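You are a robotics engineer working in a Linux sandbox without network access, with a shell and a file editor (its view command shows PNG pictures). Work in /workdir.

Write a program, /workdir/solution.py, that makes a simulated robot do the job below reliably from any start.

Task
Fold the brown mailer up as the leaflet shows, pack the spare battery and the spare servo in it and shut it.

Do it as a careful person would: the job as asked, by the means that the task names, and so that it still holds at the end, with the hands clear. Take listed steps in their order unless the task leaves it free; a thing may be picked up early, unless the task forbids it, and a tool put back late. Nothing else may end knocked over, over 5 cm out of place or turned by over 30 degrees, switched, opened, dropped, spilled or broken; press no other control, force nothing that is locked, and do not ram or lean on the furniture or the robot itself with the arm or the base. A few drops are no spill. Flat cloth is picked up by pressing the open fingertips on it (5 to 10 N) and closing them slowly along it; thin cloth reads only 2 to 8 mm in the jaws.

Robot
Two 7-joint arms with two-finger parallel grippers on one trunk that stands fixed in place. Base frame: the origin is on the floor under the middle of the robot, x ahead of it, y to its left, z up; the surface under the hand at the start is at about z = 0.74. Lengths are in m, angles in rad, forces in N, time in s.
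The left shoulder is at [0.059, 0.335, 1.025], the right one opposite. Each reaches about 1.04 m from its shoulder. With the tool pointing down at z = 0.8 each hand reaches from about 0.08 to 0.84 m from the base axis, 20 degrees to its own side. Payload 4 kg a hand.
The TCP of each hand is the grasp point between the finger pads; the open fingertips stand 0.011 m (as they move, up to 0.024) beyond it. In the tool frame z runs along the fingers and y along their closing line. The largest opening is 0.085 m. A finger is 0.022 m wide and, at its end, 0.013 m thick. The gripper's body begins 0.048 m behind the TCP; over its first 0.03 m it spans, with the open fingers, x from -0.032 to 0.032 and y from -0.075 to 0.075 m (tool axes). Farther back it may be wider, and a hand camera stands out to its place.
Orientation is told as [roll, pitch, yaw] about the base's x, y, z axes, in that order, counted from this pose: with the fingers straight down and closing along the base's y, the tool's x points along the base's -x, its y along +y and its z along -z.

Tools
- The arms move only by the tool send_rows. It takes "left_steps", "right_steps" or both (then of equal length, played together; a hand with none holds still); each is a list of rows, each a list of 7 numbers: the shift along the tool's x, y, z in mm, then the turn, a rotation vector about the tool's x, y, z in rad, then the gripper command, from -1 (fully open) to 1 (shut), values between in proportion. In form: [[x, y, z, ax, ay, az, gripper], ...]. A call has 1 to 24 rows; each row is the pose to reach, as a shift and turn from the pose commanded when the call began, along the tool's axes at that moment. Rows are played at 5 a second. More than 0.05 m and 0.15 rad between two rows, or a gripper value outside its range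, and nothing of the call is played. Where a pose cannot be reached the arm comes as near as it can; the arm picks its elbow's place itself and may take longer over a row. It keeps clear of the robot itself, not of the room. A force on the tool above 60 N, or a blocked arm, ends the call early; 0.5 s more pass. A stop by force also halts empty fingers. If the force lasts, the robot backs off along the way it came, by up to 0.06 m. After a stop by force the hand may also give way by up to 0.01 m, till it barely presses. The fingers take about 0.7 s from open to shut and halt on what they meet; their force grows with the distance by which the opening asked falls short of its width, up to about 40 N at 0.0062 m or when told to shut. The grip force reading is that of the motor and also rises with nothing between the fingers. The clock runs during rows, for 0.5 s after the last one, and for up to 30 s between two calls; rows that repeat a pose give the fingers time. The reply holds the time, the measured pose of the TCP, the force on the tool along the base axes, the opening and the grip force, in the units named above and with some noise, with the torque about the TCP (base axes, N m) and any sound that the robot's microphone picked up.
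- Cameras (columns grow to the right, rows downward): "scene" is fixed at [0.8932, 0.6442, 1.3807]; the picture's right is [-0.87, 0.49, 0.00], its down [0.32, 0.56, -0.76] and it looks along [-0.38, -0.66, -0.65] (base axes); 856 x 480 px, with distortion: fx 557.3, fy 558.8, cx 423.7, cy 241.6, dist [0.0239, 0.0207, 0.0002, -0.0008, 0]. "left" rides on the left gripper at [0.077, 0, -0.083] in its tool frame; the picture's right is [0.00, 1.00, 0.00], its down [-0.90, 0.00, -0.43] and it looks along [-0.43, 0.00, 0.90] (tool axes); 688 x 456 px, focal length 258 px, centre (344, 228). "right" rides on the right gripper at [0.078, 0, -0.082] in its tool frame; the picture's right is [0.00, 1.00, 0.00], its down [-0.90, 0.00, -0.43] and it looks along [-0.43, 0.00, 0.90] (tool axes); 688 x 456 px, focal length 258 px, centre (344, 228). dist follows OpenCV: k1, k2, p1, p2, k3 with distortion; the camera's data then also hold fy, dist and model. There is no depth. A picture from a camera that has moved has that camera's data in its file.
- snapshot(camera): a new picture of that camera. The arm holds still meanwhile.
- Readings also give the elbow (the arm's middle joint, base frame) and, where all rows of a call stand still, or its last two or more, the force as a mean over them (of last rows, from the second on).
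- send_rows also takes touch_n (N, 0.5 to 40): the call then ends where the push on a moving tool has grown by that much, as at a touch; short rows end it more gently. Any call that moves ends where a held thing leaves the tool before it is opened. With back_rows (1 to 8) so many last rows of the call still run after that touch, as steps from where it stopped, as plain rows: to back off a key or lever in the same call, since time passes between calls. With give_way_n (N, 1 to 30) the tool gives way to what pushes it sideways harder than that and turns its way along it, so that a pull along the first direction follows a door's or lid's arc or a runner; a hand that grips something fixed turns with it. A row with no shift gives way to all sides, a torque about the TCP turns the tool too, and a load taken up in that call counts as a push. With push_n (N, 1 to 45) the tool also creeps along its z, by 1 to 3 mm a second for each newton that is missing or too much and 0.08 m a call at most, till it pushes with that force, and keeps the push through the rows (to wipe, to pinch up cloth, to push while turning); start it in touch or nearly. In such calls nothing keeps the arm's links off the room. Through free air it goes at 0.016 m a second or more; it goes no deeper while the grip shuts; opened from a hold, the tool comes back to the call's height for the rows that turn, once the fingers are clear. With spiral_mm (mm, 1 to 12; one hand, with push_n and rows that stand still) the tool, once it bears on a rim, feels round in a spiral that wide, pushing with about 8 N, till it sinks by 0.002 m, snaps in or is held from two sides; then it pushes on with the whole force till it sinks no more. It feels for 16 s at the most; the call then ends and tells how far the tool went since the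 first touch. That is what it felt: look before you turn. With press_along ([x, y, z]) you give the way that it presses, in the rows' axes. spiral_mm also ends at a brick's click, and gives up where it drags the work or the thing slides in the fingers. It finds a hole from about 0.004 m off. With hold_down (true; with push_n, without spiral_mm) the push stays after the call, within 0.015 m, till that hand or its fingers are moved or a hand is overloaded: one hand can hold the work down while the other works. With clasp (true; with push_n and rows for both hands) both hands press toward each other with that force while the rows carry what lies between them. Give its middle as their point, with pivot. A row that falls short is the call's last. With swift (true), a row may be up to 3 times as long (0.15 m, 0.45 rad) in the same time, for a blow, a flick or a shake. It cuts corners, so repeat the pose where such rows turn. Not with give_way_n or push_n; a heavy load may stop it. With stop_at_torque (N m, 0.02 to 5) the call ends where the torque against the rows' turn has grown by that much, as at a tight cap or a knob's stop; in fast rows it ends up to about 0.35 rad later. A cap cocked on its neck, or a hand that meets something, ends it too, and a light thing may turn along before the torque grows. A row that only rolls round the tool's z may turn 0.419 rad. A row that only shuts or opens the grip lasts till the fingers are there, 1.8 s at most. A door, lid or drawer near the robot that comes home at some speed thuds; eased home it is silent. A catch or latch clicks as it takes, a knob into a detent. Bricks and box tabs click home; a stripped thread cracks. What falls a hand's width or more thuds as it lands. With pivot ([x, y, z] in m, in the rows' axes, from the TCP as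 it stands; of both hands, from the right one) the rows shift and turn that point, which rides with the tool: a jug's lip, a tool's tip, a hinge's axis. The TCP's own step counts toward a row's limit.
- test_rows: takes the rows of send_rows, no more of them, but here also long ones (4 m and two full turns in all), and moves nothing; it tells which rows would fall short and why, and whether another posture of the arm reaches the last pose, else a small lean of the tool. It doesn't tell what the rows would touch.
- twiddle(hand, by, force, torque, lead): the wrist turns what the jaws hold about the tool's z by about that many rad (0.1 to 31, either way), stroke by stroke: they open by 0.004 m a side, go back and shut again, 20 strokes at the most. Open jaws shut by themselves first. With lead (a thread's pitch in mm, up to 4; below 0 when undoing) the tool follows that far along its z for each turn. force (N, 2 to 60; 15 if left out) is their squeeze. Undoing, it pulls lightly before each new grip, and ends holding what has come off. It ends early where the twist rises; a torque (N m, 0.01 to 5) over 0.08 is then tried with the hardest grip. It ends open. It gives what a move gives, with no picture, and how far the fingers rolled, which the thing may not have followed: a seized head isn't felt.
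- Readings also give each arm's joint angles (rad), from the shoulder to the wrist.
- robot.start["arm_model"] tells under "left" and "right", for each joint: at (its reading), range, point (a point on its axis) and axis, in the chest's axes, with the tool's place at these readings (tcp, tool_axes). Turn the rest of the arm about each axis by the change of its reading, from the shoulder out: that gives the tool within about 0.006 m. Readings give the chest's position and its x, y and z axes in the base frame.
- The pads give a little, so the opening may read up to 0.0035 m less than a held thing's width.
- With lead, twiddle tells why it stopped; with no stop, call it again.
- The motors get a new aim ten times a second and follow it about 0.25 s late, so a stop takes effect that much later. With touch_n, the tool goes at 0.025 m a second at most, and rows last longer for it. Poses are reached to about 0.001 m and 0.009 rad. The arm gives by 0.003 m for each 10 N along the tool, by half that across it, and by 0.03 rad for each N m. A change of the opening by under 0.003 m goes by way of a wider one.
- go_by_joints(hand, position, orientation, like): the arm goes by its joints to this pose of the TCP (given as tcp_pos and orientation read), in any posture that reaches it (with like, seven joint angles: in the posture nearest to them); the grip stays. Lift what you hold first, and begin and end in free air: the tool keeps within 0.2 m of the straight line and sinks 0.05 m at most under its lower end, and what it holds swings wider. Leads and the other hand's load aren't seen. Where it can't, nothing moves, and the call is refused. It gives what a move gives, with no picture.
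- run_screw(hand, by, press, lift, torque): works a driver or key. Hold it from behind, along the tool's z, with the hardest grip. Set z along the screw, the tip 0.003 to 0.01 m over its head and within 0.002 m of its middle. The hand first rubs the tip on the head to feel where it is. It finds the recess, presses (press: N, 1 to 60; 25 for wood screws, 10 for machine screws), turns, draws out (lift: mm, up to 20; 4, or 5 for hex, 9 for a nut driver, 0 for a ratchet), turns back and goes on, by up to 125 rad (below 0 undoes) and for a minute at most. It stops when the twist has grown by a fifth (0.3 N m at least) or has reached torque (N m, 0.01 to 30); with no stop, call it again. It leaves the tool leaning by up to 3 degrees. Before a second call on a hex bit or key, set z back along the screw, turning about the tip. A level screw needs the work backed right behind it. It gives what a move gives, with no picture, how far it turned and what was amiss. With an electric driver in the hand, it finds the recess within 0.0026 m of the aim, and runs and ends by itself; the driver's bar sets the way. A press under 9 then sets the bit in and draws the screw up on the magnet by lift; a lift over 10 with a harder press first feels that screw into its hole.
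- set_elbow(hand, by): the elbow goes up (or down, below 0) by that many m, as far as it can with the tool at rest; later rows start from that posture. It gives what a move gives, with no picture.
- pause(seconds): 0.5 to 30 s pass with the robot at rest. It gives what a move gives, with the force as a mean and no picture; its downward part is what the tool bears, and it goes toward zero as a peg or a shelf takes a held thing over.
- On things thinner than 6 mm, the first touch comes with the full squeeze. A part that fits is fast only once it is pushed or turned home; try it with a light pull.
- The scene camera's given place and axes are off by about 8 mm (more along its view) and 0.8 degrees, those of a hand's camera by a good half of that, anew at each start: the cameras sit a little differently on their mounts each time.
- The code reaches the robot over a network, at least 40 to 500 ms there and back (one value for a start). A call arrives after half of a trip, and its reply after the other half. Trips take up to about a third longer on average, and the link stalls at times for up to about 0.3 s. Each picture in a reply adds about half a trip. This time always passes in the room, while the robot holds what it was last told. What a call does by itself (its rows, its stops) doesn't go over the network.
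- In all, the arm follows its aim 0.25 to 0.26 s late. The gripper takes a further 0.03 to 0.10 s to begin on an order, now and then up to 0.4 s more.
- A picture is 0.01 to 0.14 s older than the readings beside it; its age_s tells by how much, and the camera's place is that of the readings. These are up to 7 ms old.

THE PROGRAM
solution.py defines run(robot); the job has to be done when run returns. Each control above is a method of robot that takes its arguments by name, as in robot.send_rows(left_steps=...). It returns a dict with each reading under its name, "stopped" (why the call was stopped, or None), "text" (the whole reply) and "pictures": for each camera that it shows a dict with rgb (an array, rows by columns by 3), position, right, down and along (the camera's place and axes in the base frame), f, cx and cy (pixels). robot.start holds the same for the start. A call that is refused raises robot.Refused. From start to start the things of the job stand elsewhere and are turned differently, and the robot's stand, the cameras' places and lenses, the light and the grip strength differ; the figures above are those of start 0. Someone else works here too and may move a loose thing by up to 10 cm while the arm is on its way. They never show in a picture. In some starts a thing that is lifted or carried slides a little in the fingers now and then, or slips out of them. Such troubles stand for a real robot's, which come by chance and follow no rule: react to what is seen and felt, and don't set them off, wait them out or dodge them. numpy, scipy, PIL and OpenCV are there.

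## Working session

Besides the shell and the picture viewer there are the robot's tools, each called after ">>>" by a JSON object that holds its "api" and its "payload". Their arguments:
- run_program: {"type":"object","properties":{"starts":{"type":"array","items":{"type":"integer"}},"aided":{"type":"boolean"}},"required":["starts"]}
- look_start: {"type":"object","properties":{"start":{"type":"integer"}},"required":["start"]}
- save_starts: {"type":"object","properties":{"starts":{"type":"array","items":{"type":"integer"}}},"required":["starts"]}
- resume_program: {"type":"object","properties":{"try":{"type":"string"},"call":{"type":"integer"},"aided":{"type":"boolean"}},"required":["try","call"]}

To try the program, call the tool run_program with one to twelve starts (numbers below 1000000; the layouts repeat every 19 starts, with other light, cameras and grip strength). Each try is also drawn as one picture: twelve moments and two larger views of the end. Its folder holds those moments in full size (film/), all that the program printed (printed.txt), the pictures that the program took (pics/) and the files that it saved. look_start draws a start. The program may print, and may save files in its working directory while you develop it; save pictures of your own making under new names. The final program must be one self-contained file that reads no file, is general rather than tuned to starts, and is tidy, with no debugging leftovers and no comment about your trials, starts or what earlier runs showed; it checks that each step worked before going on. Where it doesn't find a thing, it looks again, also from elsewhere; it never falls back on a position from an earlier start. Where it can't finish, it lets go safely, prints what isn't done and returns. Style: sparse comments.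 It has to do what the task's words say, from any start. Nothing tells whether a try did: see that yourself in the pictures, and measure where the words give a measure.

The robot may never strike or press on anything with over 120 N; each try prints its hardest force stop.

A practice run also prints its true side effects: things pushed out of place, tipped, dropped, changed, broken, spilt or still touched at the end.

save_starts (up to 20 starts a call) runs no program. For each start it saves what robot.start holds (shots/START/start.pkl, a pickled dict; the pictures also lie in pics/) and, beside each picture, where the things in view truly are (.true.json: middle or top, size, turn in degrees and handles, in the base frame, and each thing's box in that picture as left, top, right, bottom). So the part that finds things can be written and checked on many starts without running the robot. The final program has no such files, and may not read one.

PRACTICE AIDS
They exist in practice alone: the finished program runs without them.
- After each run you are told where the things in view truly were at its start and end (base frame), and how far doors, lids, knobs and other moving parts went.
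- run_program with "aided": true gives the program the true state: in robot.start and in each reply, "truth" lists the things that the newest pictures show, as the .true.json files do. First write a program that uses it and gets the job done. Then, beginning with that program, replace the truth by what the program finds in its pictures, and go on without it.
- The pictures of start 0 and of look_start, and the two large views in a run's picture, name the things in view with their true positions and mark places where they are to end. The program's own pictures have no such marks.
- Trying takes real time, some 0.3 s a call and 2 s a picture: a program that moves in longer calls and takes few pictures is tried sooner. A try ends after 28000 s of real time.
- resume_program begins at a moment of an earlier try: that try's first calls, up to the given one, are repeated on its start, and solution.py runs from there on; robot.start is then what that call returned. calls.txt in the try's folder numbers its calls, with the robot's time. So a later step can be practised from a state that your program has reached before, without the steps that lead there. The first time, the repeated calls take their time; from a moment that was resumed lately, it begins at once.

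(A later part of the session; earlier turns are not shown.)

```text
truly, parts that move: brown mailer tuck flap turns from 90 (shut) to 0 (open) degrees: -0 at the start, -33.4 to 102.6 on the way, 88.7 at the end; brown mailer lid turns from 90 (shut) to 0 (open) degrees: -0 at the start, -4.1 to 91.8 on the way, 90.9 at the end; brown mailer left lid wing turns from 90 (shut) to 0 (open) degrees: 0 at the start, 0 to 167.3 on the way, 95.5 at the end; brown mailer right wall top turns from 90 (shut) to 0 (open) degrees: -0 at the start, -0 to 97.9 on the way, 93.4 at the end; brown mailer right outer wall turns from 90 (shut) to 0 (open) degrees: -0 at the start, -0.2 to 90.5 on the way, 89.5 at the end; brown mailer right front ear turns from 90 (shut) to 0 (open) degrees: -0 at the start, -22.5 to 166.7 on the way, 89.4 at the end; brown mailer right inner wall turns from 90 (shut) to 0 (open) degrees: -0 at the start, -0 to 109.5 on the way, 85.8 at the end; brown mailer right lid wing turns from 90 (shut) to 0 (open) degrees: 0 at the start, 0 to 163.6 on the way, 92.8 at the end

start 202: the program ran to its end; ended at 897 s after 425 calls; force stops 0; side effects: none; picture: runs/076_start202/film.png
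truly, at the start (base frame, m): brown mailer middle [0.492, 0.153, 0.741], turned -64.0 degrees; spare battery middle [0.541, -0.124, 0.748], turned -129.0 degrees; brown mailer inside top [0.496, 0.155, 0.743], turned -64.0 degrees; spare servo middle [0.386, -0.077, 0.749], turned -43.0 degrees; brown mailer left back ear middle [0.514, 0.27, 0.741], turned to 0.0 degrees (shut 90.0, open 0.0); brown mailer left lid wing middle [0.583, 0.295, 0.741], turned to 0.0 degrees (shut 90.0, open 0.0); brown mailer left outer wall middle [0.445, 0.247, 0.741], turned to -0.0 degrees (shut 90.0, open 0.0); brown mailer left wall top middle [0.432, 0.274, 0.741], turned to -0.0 degrees (shut 90.0, open 0.0); brown mailer back wall middle [0.558, 0.186, 0.741], turned to -0.0 degrees (shut 90.0, open 0.0); brown mailer left inner wall middle [0.419, 0.3, 0.741], turned to -0.0 degrees (shut 90.0, open 0.0); brown mailer lid middle [0.621, 0.218, 0.741], turned to -0.0 degrees (shut 90.0, open 0.0); brown mailer left front ear middle [0.386, 0.206, 0.741], turned to -0.0 degrees (shut 90.0, open 0.0); brown mailer tuck flap middle [0.682, 0.248, 0.741], turned to -0.0 degrees (shut 90.0, open 0.0); brown mailer front wall middle [0.427, 0.121, 0.741], turned to 0.0 degrees (shut 90.0, open 0.0); brown mailer right back ear middle [0.598, 0.1, 0.741], turned to 0.0 degrees (shut 90.0, open 0.0); brown mailer right lid wing middle [0.66, 0.141, 0.741], turned to 0.0 degrees (shut 90.0, open 0.0)
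truly, at the end (base frame, m): brown mailer middle [0.456, 0.019, 0.741], turned -91.0 degrees; brown mailer left wall top middle [0.458, 0.094, 0.794], turned to 94.0 degrees (shut 90.0, open 0.0); brown mailer right wall top middle [0.455, -0.056, 0.794], turned to 93.9 degrees (shut 90.0, open 0.0); brown mailer left outer wall middle [0.458, 0.098, 0.768], turned to 89.5 degrees (shut 90.0, open 0.0); brown mailer left lid wing middle [0.458, 0.084, 0.774], turned to 96.2 degrees (shut 90.0, open 0.0); brown mailer right outer wall middle [0.455, -0.059, 0.768], turned to 89.5 degrees (shut 90.0, open 0.0); brown mailer left inner wall middle [0.457, 0.091, 0.768], turned to 85.2 degrees (shut 90.0, open 0.0); brown mailer right lid wing middle [0.456, -0.045, 0.774], turned to 98.1 degrees (shut 90.0, open 0.0); brown mailer right inner wall middle [0.455, -0.052, 0.768], turned to 85.3 degrees (shut 90.0, open 0.0); brown mailer lid middle [0.456, 0.019, 0.792], turned to 91.2 degrees (shut 90.0, open 0.0); brown mailer front wall middle [0.409, 0.02, 0.768], turned to 89.0 degrees (shut 90.0, open 0.0); brown mailer tuck flap middle [0.412, 0.02, 0.767], turned to 88.3 degrees (shut 90.0, open 0.0); brown mailer back wall middle [0.502, 0.018, 0.768], turned to 91.4 degrees (shut 90.0, open 0.0); push-on knob middle [0.378, 0.567, 0.748], turned -94.0 degrees; plug-in relay middle [0.448, 0.567, 0.755], turned -97.0 degrees; red plug middle [0.684, -0.353, 0.746], turned 0.0 degrees
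truly, parts that move: brown mailer left back ear turns from 90 (shut) to 0 (open) degrees: 0 at the start, 0 to 158.8 on the way, 89.4 at the end; brown mailer left lid wing turns from 90 (shut) to 0 (open) degrees: 0 at the start, 0 to 163.2 on the way, 96.2 at the end; brown mailer left outer wall turns from 90 (shut) to 0 (open) degrees: -0 at the start, -0.2 to 90.7 on the way, 89.5 at the end; brown mailer left wall top turns from 90 (shut) to 0 (open) degrees: -0 at the start, -0 to 94.2 on the way, 94 at the end; brown mailer back wall turns from 90 (shut) to 0 (open) degrees: -0 at the start, -0 to 134 on the way, 91.4 at the end; brown mailer left inner wall turns from 90 (shut) to 0 (open) degrees: -0 at the start, -0 to 110.2 on the way, 85.2 at the end; brown mailer lid turns from 90 (shut) to 0 (open) degrees: -0 at the start, -4.9 to 91.5 on the way, 91.2 at the end; brown mailer left front ear turns from 90 (shut) to 0 (open) degrees: -0 at the start, -20.3 to 164.6 on the way, 89.6 at the end
raising the front wall: the battery was not gripped

start 203: the program ran to its end; ended at 959 s after 463 calls; force stops 0; side effects: none; picture: runs/076_start203/film.png
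truly, at the start (base frame, m): brown mailer middle [0.354, 0.158, 0.741], turned -79.0 degrees; spare battery middle [0.413, -0.128, 0.748], turned 61.0 degrees; brown mailer inside top [0.358, 0.159, 0.743], turned -79.0 degrees; spare servo middle [0.312, -0.147, 0.749], turned -131.0 degrees; brown mailer left lid wing middle [0.481, 0.269, 0.741], turned to 0.0 degrees (shut 90.0, open 0.0); brown mailer left back ear middle [0.407, 0.264, 0.741], turned to 0.0 degrees (shut 90.0, open 0.0); brown mailer lid middle [0.496, 0.185, 0.741], turned to -0.0 degrees (shut 90.0, open 0.0); brown mailer back wall middle [0.426, 0.172, 0.741], turned to -0.0 degrees (shut 90.0, open 0.0); brown mailer right inner wall middle [0.384, -0.003, 0.741], turned to -0.0 degrees (shut 90.0, open 0.0); brown mailer tuck flap middle [0.563, 0.197, 0.741], turned to -0.0 degrees (shut 90.0, open 0.0); mailer leaflet middle [0.708, 0.226, 0.873], turned -77.0 degrees; brown mailer left outer wall middle [0.335, 0.261, 0.741], turned to -0.0 degrees (shut 90.0, open 0.0); brown mailer right wall top middle [0.379, 0.026, 0.741], turned to -0.0 degrees (shut 90.0, open 0.0); brown mailer left wall top middle [0.33, 0.291, 0.741], turned to -0.0 degrees (shut 90.0, open 0.0); brown mailer right back ear middle [0.442, 0.078, 0.741], turned to 0.0 degrees (shut 90.0, open 0.0); brown mailer right lid wing middle [0.512, 0.1, 0.741], turned to 0.0 degrees (shut 90.0, open 0.0)
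truly, at the end (base frame, m): brown mailer middle [0.459, 0.016, 0.741], turned -89.0 degrees; brown mailer left wall top middle [0.458, 0.092, 0.794], turned to 94.0 degrees (shut 90.0, open 0.0); brown mailer right wall top middle [0.46, -0.059, 0.794], turned to 93.9 degrees (shut 90.0, open 0.0); brown mailer left outer wall middle [0.458, 0.095, 0.768], turned to 89.5 degrees (shut 90.0, open 0.0); brown mailer right outer wall middle [0.46, -0.062, 0.768], turned to 89.5 degrees (shut 90.0, open 0.0); brown mailer left lid wing middle [0.459, 0.082, 0.774], turned to 95.9 degrees (shut 90.0, open 0.0); brown mailer left inner wall middle [0.458, 0.088, 0.768], turned to 85.2 degrees (shut 90.0, open 0.0); brown mailer right lid wing middle [0.461, -0.049, 0.774], turned to 95.4 degrees (shut 90.0, open 0.0); brown mailer right inner wall middle [0.46, -0.055, 0.768], turned to 85.3 degrees (shut 90.0, open 0.0); brown mailer lid middle [0.459, 0.016, 0.793], turned to 91.0 degrees (shut 90.0, open 0.0); brown mailer front wall middle [0.412, 0.016, 0.768], turned to 89.0 degrees (shut 90.0, open 0.0); brown mailer back wall middle [0.505, 0.017, 0.768], turned to 91.4 degrees (shut 90.0, open 0.0); red plug middle [0.584, -0.353, 0.746], turned 0.0 degrees; mailer leaflet middle [0.708, 0.226, 0.873], turned -77.0 degrees; yellow plug middle [0.643, -0.351, 0.746], turned 0.0 degrees; plug-in relay middle [0.348, 0.568, 0.755], turned -97.0 degrees
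truly, parts that move: brown mailer left lid wing turns from 90 (shut) to 0 (open) degrees: 0 at the start, 0 to 163 on the way, 95.9 at the end; brown mailer left back ear turns from 90 (shut) to 0 (open) degrees: 0 at the start, -0.6 to 158.2 on the way, 89.4 at the end; brown mailer lid turns from 90 (shut) to 0 (open) degrees: -0 at the start, -2.8 to 91.6 on the way, 91 at the end; brown mailer back wall turns from 90 (shut) to 0 (open) degrees: -0 at the start, -0 to 134.1 on the way, 91.4 at the end; brown mailer right inner wall turns from 90 (shut) to 0 (open) degrees: -0 at the start, -0 to 109.7 on the way, 85.3 at the end; brown mailer tuck flap turns from 90 (shut) to 0 (open) degrees: -0 at the start, -33.6 to 102.4 on the way, 88.6 at the end; brown mailer left outer wall turns from 90 (shut) to 0 (open) degrees: -0 at the start, -0.2 to 91 on the way, 89.5 at the end; brown mailer right wall top turns from 90 (shut) to 0 (open) degrees: -0 at the start, -0.4 to 98 on the way, 93.9 at the end
packing the servo: the servo slipped out
packing the servo: the servo slipped out

start 204: the program ran to its end; ended at 881 s after 416 calls; force stops 0; side effects: none; picture: runs/076_start204/film.png
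truly, at the start (base frame, m): brown mailer middle [0.351, 0.024, 0.741], turned -106.0 degrees; spare battery middle [0.369, -0.174, 0.748], turned -65.0 degrees; brown mailer inside top [0.355, 0.023, 0.743], turned -106.0 degrees; spare servo middle [0.526, -0.267, 0.749], turned 147.0 degrees; brown mailer left back ear middle [0.446, 0.095, 0.741], turned to 0.0 degrees (shut 90.0, open 0.0); brown mailer left lid wing middle [0.514, 0.066, 0.741], turned to 0.0 degrees (shut 90.0, open 0.0); brown mailer left outer wall middle [0.381, 0.125, 0.741], turned to -0.0 degrees (shut 90.0, open 0.0); brown mailer back wall middle [0.422, 0.004, 0.741], turned to -0.0 degrees (shut 90.0, open 0.0); brown mailer left wall top middle [0.389, 0.154, 0.741], turned to -0.0 degrees (shut 90.0, open 0.0); brown mailer left inner wall middle [0.397, 0.181, 0.741], turned to -0.0 degrees (shut 90.0, open 0.0); brown mailer lid middle [0.49, -0.016, 0.741], turned to -0.0 degrees (shut 90.0, open 0.0); brown mailer left front ear middle [0.309, 0.135, 0.741], turned to -0.0 degrees (shut 90.0, open 0.0); brown mailer tuck flap middle [0.555, -0.035, 0.741], turned to -0.0 degrees (shut 90.0, open 0.0); brown mailer right lid wing middle [0.466, -0.099, 0.741], turned to 0.0 degrees (shut 90.0, open 0.0); brown mailer front wall middle [0.282, 0.044, 0.741], turned to 0.0 degrees (shut 90.0, open 0.0); mailer leaflet middle [0.737, 0.073, 0.873], turned -89.0 degrees
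truly, at the end (base frame, m): brown mailer middle [0.46, 0.019, 0.741], turned -90.0 degrees; brown mailer left wall top middle [0.46, 0.094, 0.794], turned to 94.1 degrees (shut 90.0, open 0.0); brown mailer right wall top middle [0.46, -0.056, 0.794], turned to 94.0 degrees (shut 90.0, open 0.0); brown mailer left outer wall middle [0.46, 0.097, 0.768], turned to 89.5 degrees (shut 90.0, open 0.0); brown mailer right outer wall middle [0.46, -0.06, 0.768], turned to 89.5 degrees (shut 90.0, open 0.0); brown mailer left lid wing middle [0.461, 0.084, 0.775], turned to 96.2 degrees (shut 90.0, open 0.0); brown mailer right lid wing middle [0.461, -0.047, 0.775], turned to 94.9 degrees (shut 90.0, open 0.0); brown mailer left inner wall middle [0.46, 0.09, 0.768], turned to 85.1 degrees (shut 90.0, open 0.0); brown mailer right inner wall middle [0.46, -0.053, 0.768], turned to 85.2 degrees (shut 90.0, open 0.0); brown mailer lid middle [0.461, 0.019, 0.793], turned to 89.9 degrees (shut 90.0, open 0.0); brown mailer front wall middle [0.414, 0.019, 0.768], turned to 89.0 degrees (shut 90.0, open 0.0); brown mailer back wall middle [0.506, 0.019, 0.768], turned to 91.4 degrees (shut 90.0, open 0.0); plug-in relay middle [0.398, 0.518, 0.755], turned -97.0 degrees; push-on knob middle [0.328, 0.517, 0.748], turned -94.0 degrees; mailer leaflet middle [0.737, 0.073, 0.873], turned -89.0 degrees; red plug middle [0.634, -0.403, 0.746], turned 0.0 degrees
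truly, parts that move: brown mailer left back ear turns from 90 (shut) to 0 (open) degrees: 0 at the start, -0.7 to 159.4 on the way, 89.4 at the end; brown mailer left lid wing turns from 90 (shut) to 0 (open) degrees: 0 at the start, 0 to 163.4 on the way, 96.2 at the end; brown mailer left outer wall turns from 90 (shut) to 0 (open) degrees: -0 at the start, -0.2 to 90.7 on the way, 89.5 at the end; brown mailer back wall turns from 90 (shut) to 0 (open) degrees: -0 at the start, -0.1 to 134.2 on the way, 91.4 at the end; brown mailer left wall top turns from 90 (shut) to 0 (open) degrees: -0 at the start, -0 to 94.8 on the way, 94.1 at the end; brown mailer left inner wall turns from 90 (shut) to 0 (open) degrees: -0 at the start, -0 to 110.1 on the way, 85.1 at the end; brown mailer lid turns from 90 (shut) to 0 (open) degrees: -0 at the start, -4.3 to 90.5 on the way, 89.9 at the end; brown mailer left front ear turns from 90 (shut) to 0 (open) degrees: -0 at the start, -26.4 to 168.2 on the way, 89.4 at the end
packing the servo: the servo slipped out

start 205: the program ran to its end; ended at 1014 s after 430 calls; force stops 0; side effects: none; picture: runs/076_start205/film.png
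truly, at the start (base frame, m): brown mailer middle [0.383, 0.183, 0.741], turned -82.0 degrees; spare battery middle [0.327, -0.045, 0.748], turned 50.0 degrees; brown mailer inside top [0.387, 0.184, 0.743], turned -82.0 degrees; spare servo middle [0.488, -0.01, 0.749], turned -177.0 degrees; brown mailer left lid wing middle [0.515, 0.288, 0.741], turned to 0.0 degrees (shut 90.0, open 0.0); mailer leaflet middle [0.749, 0.223, 0.873], turned -99.0 degrees; brown mailer right inner wall middle [0.405, 0.021, 0.741], turned to -0.0 degrees (shut 90.0, open 0.0); brown mailer left back ear middle [0.441, 0.287, 0.741], turned to 0.0 degrees (shut 90.0, open 0.0); brown mailer right wall top middle [0.401, 0.049, 0.741], turned to -0.0 degrees (shut 90.0, open 0.0); brown mailer tuck flap middle [0.593, 0.212, 0.741], turned to -0.0 degrees (shut 90.0, open 0.0); brown mailer right back ear middle [0.467, 0.099, 0.741], turned to 0.0 degrees (shut 90.0, open 0.0); brown mailer right lid wing middle [0.538, 0.117, 0.741], turned to 0.0 degrees (shut 90.0, open 0.0); brown mailer lid middle [0.526, 0.202, 0.741], turned to -0.0 degrees (shut 90.0, open 0.0); brown mailer right outer wall middle [0.397, 0.079, 0.741], turned to -0.0 degrees (shut 90.0, open 0.0); brown mailer left inner wall middle [0.361, 0.345, 0.741], turned to -0.0 degrees (shut 90.0, open 0.0); red plug middle [0.634, -0.303, 0.746], turned 0.0 degrees
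truly, at the end (base frame, m): brown mailer middle [0.465, 0.02, 0.741], turned -90.0 degrees; brown mailer left wall top middle [0.466, 0.095, 0.794], turned to 93.9 degrees (shut 90.0, open 0.0); brown mailer right wall top middle [0.465, -0.056, 0.794], turned to 93.7 degrees (shut 90.0, open 0.0); brown mailer left outer wall middle [0.466, 0.098, 0.768], turned to 89.5 degrees (shut 90.0, open 0.0); brown mailer right outer wall middle [0.465, -0.059, 0.768], turned to 89.5 degrees (shut 90.0, open 0.0); brown mailer left lid wing middle [0.466, 0.084, 0.774], turned to 96.5 degrees (shut 90.0, open 0.0); brown mailer left inner wall middle [0.466, 0.091, 0.768], turned to 85.3 degrees (shut 90.0, open 0.0); brown mailer right lid wing middle [0.466, -0.046, 0.774], turned to 94.8 degrees (shut 90.0, open 0.0); brown mailer right inner wall middle [0.465, -0.052, 0.768], turned to 85.5 degrees (shut 90.0, open 0.0); brown mailer lid middle [0.466, 0.02, 0.793], turned to 90.8 degrees (shut 90.0, open 0.0); brown mailer front wall middle [0.418, 0.02, 0.768], turned to 89.0 degrees (shut 90.0, open 0.0); brown mailer tuck flap middle [0.421, 0.02, 0.768], turned to 88.7 degrees (shut 90.0, open 0.0); brown mailer back wall middle [0.511, 0.02, 0.768], turned to 91.4 degrees (shut 90.0, open 0.0); red plug middle [0.634, -0.303, 0.746], turned 0.0 degrees; mailer leaflet middle [0.749, 0.223, 0.873], turned -99.0 degrees; yellow plug middle [0.693, -0.301, 0.746], turned 0.0 degrees
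truly, parts that move: brown mailer left lid wing turns from 90 (shut) to 0 (open) degrees: 0 at the start, 0 to 164.1 on the way, 96.5 at the end; brown mailer right inner wall turns from 90 (shut) to 0 (open) degrees: -0 at the start, -0 to 110 on the way, 85.5 at the end; brown mailer left back ear turns from 90 (shut) to 0 (open) degrees: 0 at the start, -0.1 to 158.4 on the way, 89.4 at the end; brown mailer right wall top turns from 90 (shut) to 0 (open) degrees: -0 at the start, -0.6 to 98 on the way, 93.7 at the end; brown mailer tuck flap turns from 90 (shut) to 0 (open) degrees: -0 at the start, -33.9 to 103.3 on the way, 88.7 at the end; brown mailer right back ear turns from 90 (shut) to 0 (open) degrees: 0 at the start, -0.1 to 153.9 on the way, 89.4 at the end; brown mailer right lid wing turns from 90 (shut) to 0 (open) degrees: 0 at the start, 0 to 161.6 on the way, 94.8 at the end; brown mailer lid turns from 90 (shut) to 0 (open) degrees: -0 at the start, -4.5 to 91.5 on the way, 90.8 at the end

start 206: the program ran to its end; ended at 968 s after 447 calls; force stops 0; side effects: none; picture: runs/076_start206/film.png
truly, at the start (base frame, m): brown mailer middle [0.46, 0.121, 0.741], turned -97.0 degrees; spare battery middle [0.61, -0.096, 0.748], turned -108.0 degrees; brown mailer inside top [0.464, 0.121, 0.743], turned -97.0 degrees; spare servo middle [0.468, -0.167, 0.749], turned -28.0 degrees; brown mailer left back ear middle [0.543, 0.206, 0.741], turned to 0.0 degrees (shut 90.0, open 0.0); brown mailer left outer wall middle [0.473, 0.226, 0.741], turned to -0.0 degrees (shut 90.0, open 0.0); brown mailer left wall top middle [0.477, 0.255, 0.741], turned to -0.0 degrees (shut 90.0, open 0.0); brown mailer back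 wall middle [0.532, 0.112, 0.741], turned to -0.0 degrees (shut 90.0, open 0.0); brown mailer left inner wall middle [0.481, 0.284, 0.741], turned to -0.0 degrees (shut 90.0, open 0.0); brown mailer left lid wing middle [0.614, 0.188, 0.741], turned to 0.0 degrees (shut 90.0, open 0.0); brown mailer left front ear middle [0.401, 0.225, 0.741], turned to -0.0 degrees (shut 90.0, open 0.0); brown mailer lid middle [0.603, 0.103, 0.741], turned to -0.0 degrees (shut 90.0, open 0.0); brown mailer front wall middle [0.388, 0.131, 0.741], turned to 0.0 degrees (shut 90.0, open 0.0); brown mailer right back ear middle [0.518, 0.018, 0.741], turned to 0.0 degrees (shut 90.0, open 0.0); brown mailer right outer wall middle [0.446, 0.017, 0.741], turned to -0.0 degrees (shut 90.0, open 0.0); brown mailer tuck flap middle [0.67, 0.094, 0.741], turned to -0.0 degrees (shut 90.0, open 0.0)
truly, at the end (base frame, m): brown mailer middle [0.464, 0.018, 0.741], turned -89.0 degrees; brown mailer left wall top middle [0.463, 0.093, 0.794], turned to 93.7 degrees (shut 90.0, open 0.0); brown mailer right wall top middle [0.466, -0.057, 0.794], turned to 93.7 degrees (shut 90.0, open 0.0); brown mailer left outer wall middle [0.463, 0.096, 0.768], turned to 89.5 degrees (shut 90.0, open 0.0); brown mailer left lid wing middle [0.464, 0.083, 0.774], turned to 95.2 degrees (shut 90.0, open 0.0); brown mailer right outer wall middle [0.466, -0.061, 0.768], turned to 89.5 degrees (shut 90.0, open 0.0); brown mailer left inner wall middle [0.463, 0.089, 0.768], turned to 85.5 degrees (shut 90.0, open 0.0); brown mailer right lid wing middle [0.467, -0.047, 0.774], turned to 95.1 degrees (shut 90.0, open 0.0); brown mailer right inner wall middle [0.466, -0.053, 0.768], turned to 85.5 degrees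 (shut 90.0, open 0.0); brown mailer lid middle [0.465, 0.018, 0.793], turned to 90.9 degrees (shut 90.0, open 0.0); brown mailer front wall middle [0.417, 0.017, 0.768], turned to 89.0 degrees (shut 90.0, open 0.0); brown mailer back wall middle [0.51, 0.019, 0.768], turned to 91.4 degrees (shut 90.0, open 0.0); red plug middle [0.684, -0.353, 0.746], turned 0.0 degrees; mailer leaflet middle [0.792, 0.117, 0.873], turned -93.0 degrees; push-on knob middle [0.378, 0.567, 0.748], turned -94.0 degrees; plug-in relay middle [0.448, 0.568, 0.755], turned -97.0 degrees
truly, parts that move: brown mailer left back ear turns from 90 (shut) to 0 (open) degrees: 0 at the start, -0.1 to 158 on the way, 89.4 at the end; brown mailer left outer wall turns from 90 (shut) to 0 (open) degrees: -0 at the start, -0.2 to 90.7 on the way, 89.5 at the end; brown mailer left wall top turns from 90 (shut) to 0 (open) degrees: -0 at the start, -0 to 94.4 on the way, 93.7 at the end; brown mailer back wall turns from 90 (shut) to 0 (open) degrees: -0 at the start, -0.1 to 134 on the way, 91.4 at the end; brown mailer left inner wall turns from 90 (shut) to 0 (open) degrees: -0 at the start, -0 to 110.9 on the way, 85.5 at the end; brown mailer left lid wing turns from 90 (shut) to 0 (open) degrees: 0 at the start, 0 to 161.8 on the way, 95.2 at the end; brown mailer left front ear turns from 90 (shut) to 0 (open) degrees: -0 at the start, -25.1 to 165.9 on the way, 89.4 at the end; brown mailer lid turns from 90 (shut) to 0 (open) degrees: -0 at the start, -4.4 to 91.5 on the way, 90.9 at the end
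raising the front wall: the servo slipped out

start 207: the program ran to its end; ended at 1031 s after 415 calls; force stops 0; side effects: none; picture: runs/076_start207/film.png
truly, at the start (base frame, m): brown mailer middle [0.458, 0.196, 0.741], turned -124.0 degrees; spare battery middle [0.358, -0.143, 0.748], turned -23.0 degrees; brown mailer inside top [0.461, 0.194, 0.743], turned -124.0 degrees; spare servo middle [0.318, -0.059, 0.749], turned -160.0 degrees; brown mailer left outer wall middle [0.516, 0.284, 0.741], turned to -0.0 degrees (shut 90.0, open 0.0); brown mailer left front ear middle [0.451, 0.315, 0.741], turned to -0.0 degrees (shut 90.0, open 0.0); brown mailer left wall top middle [0.532, 0.308, 0.741], turned to -0.0 degrees (shut 90.0, open 0.0); brown mailer front wall middle [0.397, 0.237, 0.741], turned to 0.0 degrees (shut 90.0, open 0.0); brown mailer left back ear middle [0.57, 0.235, 0.741], turned to 0.0 degrees (shut 90.0, open 0.0); brown mailer left inner wall middle [0.548, 0.333, 0.741], turned to -0.0 degrees (shut 90.0, open 0.0); brown mailer back wall middle [0.518, 0.156, 0.741], turned to -0.0 degrees (shut 90.0, open 0.0); brown mailer left lid wing middle [0.626, 0.188, 0.741], turned to 0.0 degrees (shut 90.0, open 0.0); brown mailer right front ear middle [0.346, 0.157, 0.741], turned to -0.0 degrees (shut 90.0, open 0.0); brown mailer right outer wall middle [0.399, 0.109, 0.741], turned to -0.0 degrees (shut 90.0, open 0.0); brown mailer lid middle [0.578, 0.116, 0.741], turned to -0.0 degrees (shut 90.0, open 0.0); brown mailer right back ear middle [0.464, 0.078, 0.741], turned to 0.0 degrees (shut 90.0, open 0.0)
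truly, at the end (base frame, m): brown mailer middle [0.461, 0.019, 0.741], turned -93.0 degrees; brown mailer left wall top middle [0.465, 0.094, 0.794], turned to 94.0 degrees (shut 90.0, open 0.0); brown mailer right wall top middle [0.456, -0.056, 0.794], turned to 93.9 degrees (shut 90.0, open 0.0); brown mailer left outer wall middle [0.465, 0.098, 0.768], turned to 89.5 degrees (shut 90.0, open 0.0); brown mailer right outer wall middle [0.456, -0.059, 0.768], turned to 89.5 degrees (shut 90.0, open 0.0); brown mailer left lid wing middle [0.465, 0.084, 0.774], turned to 94.7 degrees (shut 90.0, open 0.0); brown mailer left inner wall middle [0.465, 0.09, 0.768], turned to 85.2 degrees (shut 90.0, open 0.0); brown mailer right lid wing middle [0.458, -0.046, 0.774], turned to 96.0 degrees (shut 90.0, open 0.0); brown mailer right inner wall middle [0.457, -0.052, 0.768], turned to 85.3 degrees (shut 90.0, open 0.0); brown mailer lid middle [0.461, 0.019, 0.793], turned to 90.9 degrees (shut 90.0, open 0.0); brown mailer front wall middle [0.414, 0.022, 0.768], turned to 89.0 degrees (shut 90.0, open 0.0); brown mailer back wall middle [0.506, 0.016, 0.768], turned to 91.4 degrees (shut 90.0, open 0.0); red plug middle [0.634, -0.303, 0.746], turned 0.0 degrees; yellow plug middle [0.693, -0.301, 0.746], turned 0.0 degrees; mailer leaflet middle [0.795, 0.164, 0.873], turned -85.0 degrees
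truly, parts that move: brown mailer left outer wall turns from 90 (shut) to 0 (open) degrees: -0 at the start, -0.2 to 90.7 on the way, 89.5 at the end; brown mailer left front ear turns from 90 (shut) to 0 (open) degrees: -0 at the start, -21.3 to 167.4 on the way, 89.4 at the end; brown mailer left wall top turns from 90 (shut) to 0 (open) degrees: -0 at the start, -0 to 94.3 on the way, 94 at the end; brown mailer front wall turns from 90 (shut) to 0 (open) degrees: 0 at the start, 0 to 143.8 on the way, 89 at the end; brown mailer left back ear turns from 90 (shut) to 0 (open) degrees: 0 at the start, -0.1 to 158.8 on the way, 89.4 at the end; brown mailer left inner wall turns from 90 (shut) to 0 (open) degrees: -0 at the start, -0 to 111 on the way, 85.2 at the end; brown mailer back wall turns from 90 (shut) to 0 (open) degrees: -0 at the start, -0.1 to 134.2 on the way, 91.4 at the end; brown mailer left lid wing turns from 90 (shut) to 0 (open) degrees: 0 at the start, 0 to 167.2 on the way, 94.7 at the end

start 208: the program ran to its end; ended at 891 s after 402 calls; force stops 0; side effects: none; picture: runs/076_start208/film.png
truly, at the start (base frame, m): brown mailer middle [0.322, -0.01, 0.741], turned -124.0 degrees; spare battery middle [0.336, -0.24, 0.748], turned -69.0 degrees; brown mailer inside top [0.325, -0.012, 0.743], turned -124.0 degrees; spare servo middle [0.341, -0.321, 0.749], turned -61.0 degrees; red plug middle [0.584, -0.453, 0.746], turned 0.0 degrees; yellow plug middle [0.643, -0.451, 0.746], turned 0.0 degrees; blue plug middle [0.703, -0.451, 0.746], turned 0.0 degrees; brown mailer left back ear middle [0.434, 0.029, 0.741], turned to 0.0 degrees (shut 90.0, open 0.0); brown mailer left outer wall middle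 [0.38, 0.077, 0.741], turned to -0.0 degrees (shut 90.0, open 0.0); brown mailer back wall middle [0.383, -0.051, 0.741], turned to -0.0 degrees (shut 90.0, open 0.0); brown mailer left wall top middle [0.397, 0.102, 0.741], turned to -0.0 degrees (shut 90.0, open 0.0); brown mailer left front ear middle [0.315, 0.108, 0.741], turned to -0.0 degrees (shut 90.0, open 0.0); brown mailer front wall middle [0.262, 0.03, 0.741], turned to 0.0 degrees (shut 90.0, open 0.0); brown mailer left inner wall middle [0.413, 0.126, 0.741], turned to -0.0 degrees (shut 90.0, open 0.0); brown mailer left lid wing middle [0.49, -0.019, 0.741], turned to 0.0 degrees (shut 90.0, open 0.0); brown mailer lid middle [0.442, -0.091, 0.741], turned to -0.0 degrees (shut 90.0, open 0.0)
truly, at the end (base frame, m): brown mailer middle [0.468, 0.02, 0.741], turned -90.0 degrees; brown mailer left wall top middle [0.469, 0.096, 0.794], turned to 94.0 degrees (shut 90.0, open 0.0); brown mailer right wall top middle [0.468, -0.055, 0.794], turned to 93.8 degrees (shut 90.0, open 0.0); brown mailer left outer wall middle [0.469, 0.099, 0.768], turned to 89.5 degrees (shut 90.0, open 0.0); brown mailer left lid wing middle [0.47, 0.085, 0.774], turned to 96.4 degrees (shut 90.0, open 0.0); brown mailer right outer wall middle [0.468, -0.058, 0.768], turned to 89.5 degrees (shut 90.0, open 0.0); brown mailer left inner wall middle [0.469, 0.092, 0.768], turned to 85.2 degrees (shut 90.0, open 0.0); brown mailer right lid wing middle [0.469, -0.045, 0.774], turned to 95.3 degrees (shut 90.0, open 0.0); brown mailer right inner wall middle [0.468, -0.051, 0.768], turned to 85.5 degrees (shut 90.0, open 0.0); brown mailer lid middle [0.469, 0.02, 0.793], turned to 91.1 degrees (shut 90.0, open 0.0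); brown mailer front wall middle [0.421, 0.021, 0.768], turned to 89.1 degrees (shut 90.0, open 0.0); brown mailer back wall middle [0.514, 0.02, 0.768], turned to 91.4 degrees (shut 90.0, open 0.0); plug-in relay middle [0.348, 0.467, 0.755], turned -97.0 degrees; mailer leaflet middle [0.708, 0.107, 0.873], turned -89.0 degrees; push-on knob middle [0.278, 0.467, 0.748], turned -94.0 degrees; red plug middle [0.584, -0.453, 0.746], turned 0.0 degrees
truly, parts that move: brown mailer left back ear turns from 90 (shut) to 0 (open) degrees: 0 at the start, -0.4 to 158.6 on the way, 89.4 at the end; brown mailer left outer wall turns from 90 (shut) to 0 (open) degrees: -0 at the start, -0.2 to 90.7 on the way, 89.5 at the end; brown mailer back wall turns from 90 (shut) to 0 (open) degrees: -0 at the start, -0 to 133.5 on the way, 91.4 at the end; brown mailer left wall top turns from 90 (shut) to 0 (open) degrees: -0 at the start, -0 to 94.3 on the way, 94 at the end; brown mailer left front ear turns from 90 (shut) to 0 (open) degrees: -0 at the start, -26.4 to 165 on the way, 89.4 at the end; brown mailer front wall turns from 90 (shut) to 0 (open) degrees: 0 at the start, 0 to 145.7 on the way, 89.1 at the end; brown mailer left inner wall turns from 90 (shut) to 0 (open) degrees: -0 at the start, -0 to 110.2 on the way, 85.2 at the end; brown mailer left lid wing turns from 90 (shut) to 0 (open) degrees: 0 at the start, 0 to 163.6 on the way, 96.4 at the end

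start 212: the program ran to its end; ended at 987 s after 447 calls; force stops 0; side effects: none; picture: runs/076_start212/film.png
truly, at the start (base frame, m): brown mailer middle [0.369, 0.219, 0.741], turned -114.0 degrees; spare battery middle [0.471, 0.016, 0.748], turned -103.0 degrees; brown mailer inside top [0.372, 0.218, 0.743], turned -114.0 degrees; spare servo middle [0.285, -0.054, 0.749], turned -134.0 degrees; mailer leaflet middle [0.675, 0.263, 0.873], turned -71.0 degrees; brown mailer left inner wall middle [0.435, 0.369, 0.741], turned to -0.0 degrees (shut 90.0, open 0.0); brown mailer left wall top middle [0.424, 0.342, 0.741], turned to -0.0 degrees (shut 90.0, open 0.0); brown mailer left back ear middle [0.473, 0.277, 0.741], turned to 0.0 degrees (shut 90.0, open 0.0); brown mailer left outer wall middle [0.411, 0.315, 0.741], turned to -0.0 degrees (shut 90.0, open 0.0); brown mailer left lid wing middle [0.536, 0.239, 0.741], turned to 0.0 degrees (shut 90.0, open 0.0); brown mailer left front ear middle [0.342, 0.335, 0.741], turned to -0.0 degrees (shut 90.0, open 0.0); brown mailer right inner wall middle [0.302, 0.07, 0.741], turned to -0.0 degrees (shut 90.0, open 0.0); brown mailer right back ear middle [0.395, 0.104, 0.741], turned to 0.0 degrees (shut 90.0, open 0.0); brown mailer right wall top middle [0.314, 0.096, 0.741], turned to -0.0 degrees (shut 90.0, open 0.0); brown mailer back wall middle [0.436, 0.19, 0.741], turned to -0.0 degrees (shut 90.0, open 0.0); brown mailer right lid wing middle [0.466, 0.082, 0.741], turned to 0.0 degrees (shut 90.0, open 0.0)
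truly, at the end (base frame, m): brown mailer middle [0.459, 0.015, 0.741], turned -88.0 degrees; brown mailer left wall top middle [0.456, 0.09, 0.794], turned to 94.0 degrees (shut 90.0, open 0.0); brown mailer right wall top middle [0.462, -0.06, 0.794], turned to 93.9 degrees (shut 90.0, open 0.0); brown mailer left outer wall middle [0.456, 0.093, 0.768], turned to 89.5 degrees (shut 90.0, open 0.0); brown mailer right outer wall middle [0.462, -0.064, 0.768], turned to 89.5 degrees (shut 90.0, open 0.0); brown mailer left lid wing middle [0.457, 0.08, 0.774], turned to 95.8 degrees (shut 90.0, open 0.0); brown mailer left inner wall middle [0.456, 0.086, 0.768], turned to 85.2 degrees (shut 90.0, open 0.0); brown mailer right lid wing middle [0.463, -0.051, 0.774], turned to 95.2 degrees (shut 90.0, open 0.0); brown mailer right inner wall middle [0.462, -0.057, 0.768], turned to 85.3 degrees (shut 90.0, open 0.0); brown mailer lid middle [0.459, 0.015, 0.793], turned to 90.9 degrees (shut 90.0, open 0.0); brown mailer front wall middle [0.412, 0.013, 0.768], turned to 89.0 degrees (shut 90.0, open 0.0); brown mailer back wall middle [0.505, 0.017, 0.768], turned to 91.4 degrees (shut 90.0, open 0.0); red plug middle [0.584, -0.303, 0.746], turned 0.0 degrees; mailer leaflet middle [0.675, 0.263, 0.873], turned -71.0 degrees; yellow plug middle [0.643, -0.301, 0.746], turned 0.0 degrees; blue plug middle [0.703, -0.301, 0.746], turned 0.0 degrees
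truly, parts that move: brown mailer left inner wall turns from 90 (shut) to 0 (open) degrees: -0 at the start, -0 to 110.7 on the way, 85.2 at the end; brown mailer left wall top turns from 90 (shut) to 0 (open) degrees: -0 at the start, -0 to 94.7 on the way, 94 at the end; brown mailer left back ear turns from 90 (shut) to 0 (open) degrees: 0 at the start, -0.1 to 158.7 on the way, 89.4 at the end; brown mailer left outer wall turns from 90 (shut) to 0 (open) degrees: -0 at the start, -0.2 to 90.7 on the way, 89.5 at the end; brown mailer left lid wing turns from 90 (shut) to 0 (open) degrees: 0 at the start, 0 to 162.5 on the way, 95.8 at the end; brown mailer left front ear turns from 90 (shut) to 0 (open) degrees: -0 at the start, -22.7 to 164.7 on the way, 89.4 at the end; brown mailer right inner wall turns from 90 (shut) to 0 (open) degrees: -0 at the start, -0 to 110 on the way, 85.3 at the end; brown mailer right back ear turns from 90 (shut) to 0 (open) degrees: 0 at the start, 0 to 154.2 on the way, 89.4 at the end
packing the battery: the battery slipped out

start 214: the program ran to its end; ended at 919 s after 424 calls; force stops 0; side effects: none; picture: runs/076_start214/film.png
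truly, at the start (base frame, m): brown mailer middle [0.46, 0.119, 0.741], turned 46.0 degrees; spare battery middle [0.513, -0.066, 0.748], turned -126.0 degrees; brown mailer inside top [0.457, 0.122, 0.743], turned 46.0 degrees; spare servo middle [0.374, -0.11, 0.749], turned -179.0 degrees; brown mailer right back ear middle [0.475, 0.237, 0.741], turned to 0.0 degrees (shut 90.0, open 0.0); brown mailer right outer wall middle [0.533, 0.194, 0.741], turned to -0.0 degrees (shut 90.0, open 0.0); brown mailer right wall top middle [0.554, 0.216, 0.741], turned to -0.0 degrees (shut 90.0, open 0.0); brown mailer right inner wall middle [0.574, 0.236, 0.741], turned to -0.0 degrees (shut 90.0, open 0.0); brown mailer back wall middle [0.407, 0.17, 0.741], turned to -0.0 degrees (shut 90.0, open 0.0); brown mailer right lid wing middle [0.416, 0.281, 0.741], turned to 0.0 degrees (shut 90.0, open 0.0); brown mailer right front ear middle [0.577, 0.137, 0.741], turned to -0.0 degrees (shut 90.0, open 0.0); brown mailer lid middle [0.356, 0.22, 0.741], turned to -0.0 degrees (shut 90.0, open 0.0); brown mailer front wall middle [0.512, 0.068, 0.741], turned to 0.0 degrees (shut 90.0, open 0.0); brown mailer left front ear middle [0.445, 0.001, 0.741], turned to -0.0 degrees (shut 90.0, open 0.0); brown mailer left back ear middle [0.342, 0.101, 0.741], turned to 0.0 degrees (shut 90.0, open 0.0); brown mailer tuck flap middle [0.308, 0.267, 0.741], turned to -0.0 degrees (shut 90.0, open 0.0)
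truly, at the end (base frame, m): brown mailer middle [0.458, 0.021, 0.741], turned -90.0 degrees; brown mailer right wall top middle [0.458, -0.054, 0.794], turned to 94.0 degrees (shut 90.0, open 0.0); brown mailer left wall top middle [0.458, 0.096, 0.794], turned to 94.0 degrees (shut 90.0, open 0.0); brown mailer right outer wall middle [0.458, -0.057, 0.768], turned to 89.5 degrees (shut 90.0, open 0.0); brown mailer left outer wall middle [0.458, 0.1, 0.768], turned to 89.5 degrees (shut 90.0, open 0.0); brown mailer right lid wing middle [0.459, -0.045, 0.774], turned to 93.6 degrees (shut 90.0, open 0.0); brown mailer right inner wall middle [0.458, -0.05, 0.768], turned to 85.2 degrees (shut 90.0, open 0.0); brown mailer left lid wing middle [0.459, 0.086, 0.774], turned to 95.9 degrees (shut 90.0, open 0.0); brown mailer left inner wall middle [0.458, 0.093, 0.768], turned to 85.2 degrees (shut 90.0, open 0.0); brown mailer lid middle [0.458, 0.021, 0.793], turned to 91.4 degrees (shut 90.0, open 0.0); brown mailer front wall middle [0.411, 0.021, 0.768], turned to 89.5 degrees (shut 90.0, open 0.0); brown mailer back wall middle [0.504, 0.021, 0.768], turned to 91.0 degrees (shut 90.0, open 0.0); red plug middle [0.684, -0.353, 0.746], turned 0.0 degrees; push-on knob middle [0.378, 0.567, 0.748], turned -94.0 degrees; plug-in relay middle [0.448, 0.567, 0.755], turned -97.0 degrees
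truly, parts that move: brown mailer right back ear turns from 90 (shut) to 0 (open) degrees: 0 at the start, 0 to 153.6 on the way, 89.4 at the end; brown mailer right outer wall turns from 90 (shut) to 0 (open) degrees: -0 at the start, -3.5 to 90.6 on the way, 89.5 at the end; brown mailer right wall top turns from 90 (shut) to 0 (open) degrees: -0 at the start, -0.3 to 98.3 on the way, 94 at the end; brown mailer right inner wall turns from 90 (shut) to 0 (open) degrees: -0 at the start, -0 to 110.8 on the way, 85.2 at the end; brown mailer back wall turns from 90 (shut) to 0 (open) degrees: -0 at the start, -0 to 133.7 on the way, 91 at the end; brown mailer right lid wing turns from 90 (shut) to 0 (open) degrees: 0 at the start, 0 to 161 on the way, 93.6 at the end; brown mailer right front ear turns from 90 (shut) to 0 (open) degrees: -0 at the start, -23.6 to 164.2 on the way, 89.4 at the end; brown mailer lid turns from 90 (shut) to 0 (open) degrees: -0 at the start, -4 to 91.5 on the way, 91.4 at the end
```

```bash
cd /workdir && cat b.sh r.sh && ls && wc -l src/*.py && ./b.sh && wc -l solution.py && awk 'length>120' solution.py | head && python -m pyflakes solution.py
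```

```text
#!/bin/bash
cd /workdir; F=""; for n in "$@"; do F="$F dev/$n.py"; done
python3 -c "
import sys
open('solution.py','w').write('\n\n\n'.join(open(f).read().strip('\n') for f in sys.argv[1:])+'\n')" src/*.py $F
python3 -m py_compile solution.py; python3 -m pyflakes solution.py 2>/dev/null; true
#!/bin/bash
# r.sh [-r RUN STAGE] ["python statements"]: build the dev program
cd /workdir; : > dev/opt.py
if [ "$1" = -r ]; then read n st < runs/$2/state$3.txt; echo "STATE = '$st'" >> dev/opt.py; echo "resume $2 call $n"; shift 3; fi
echo "$1" >> dev/opt.py; ./b.sh probe harness opt
__pycache__
b.sh
dev
mk.sh
pics
r.sh
runs
shots
solution.py
src
src_before_tidy
start0
tmp
  169 src/a_geometry.py
  200 src/b_arms.py
  116 src/c_blank.py
  263 src/d_sight.py
  128 src/e_table.py
  109 src/f_poses.py
  178 src/g_bench.py
  504 src/h_job.py
 1667 total
1671 solution.py
python3.13: No module named pyflakes
```

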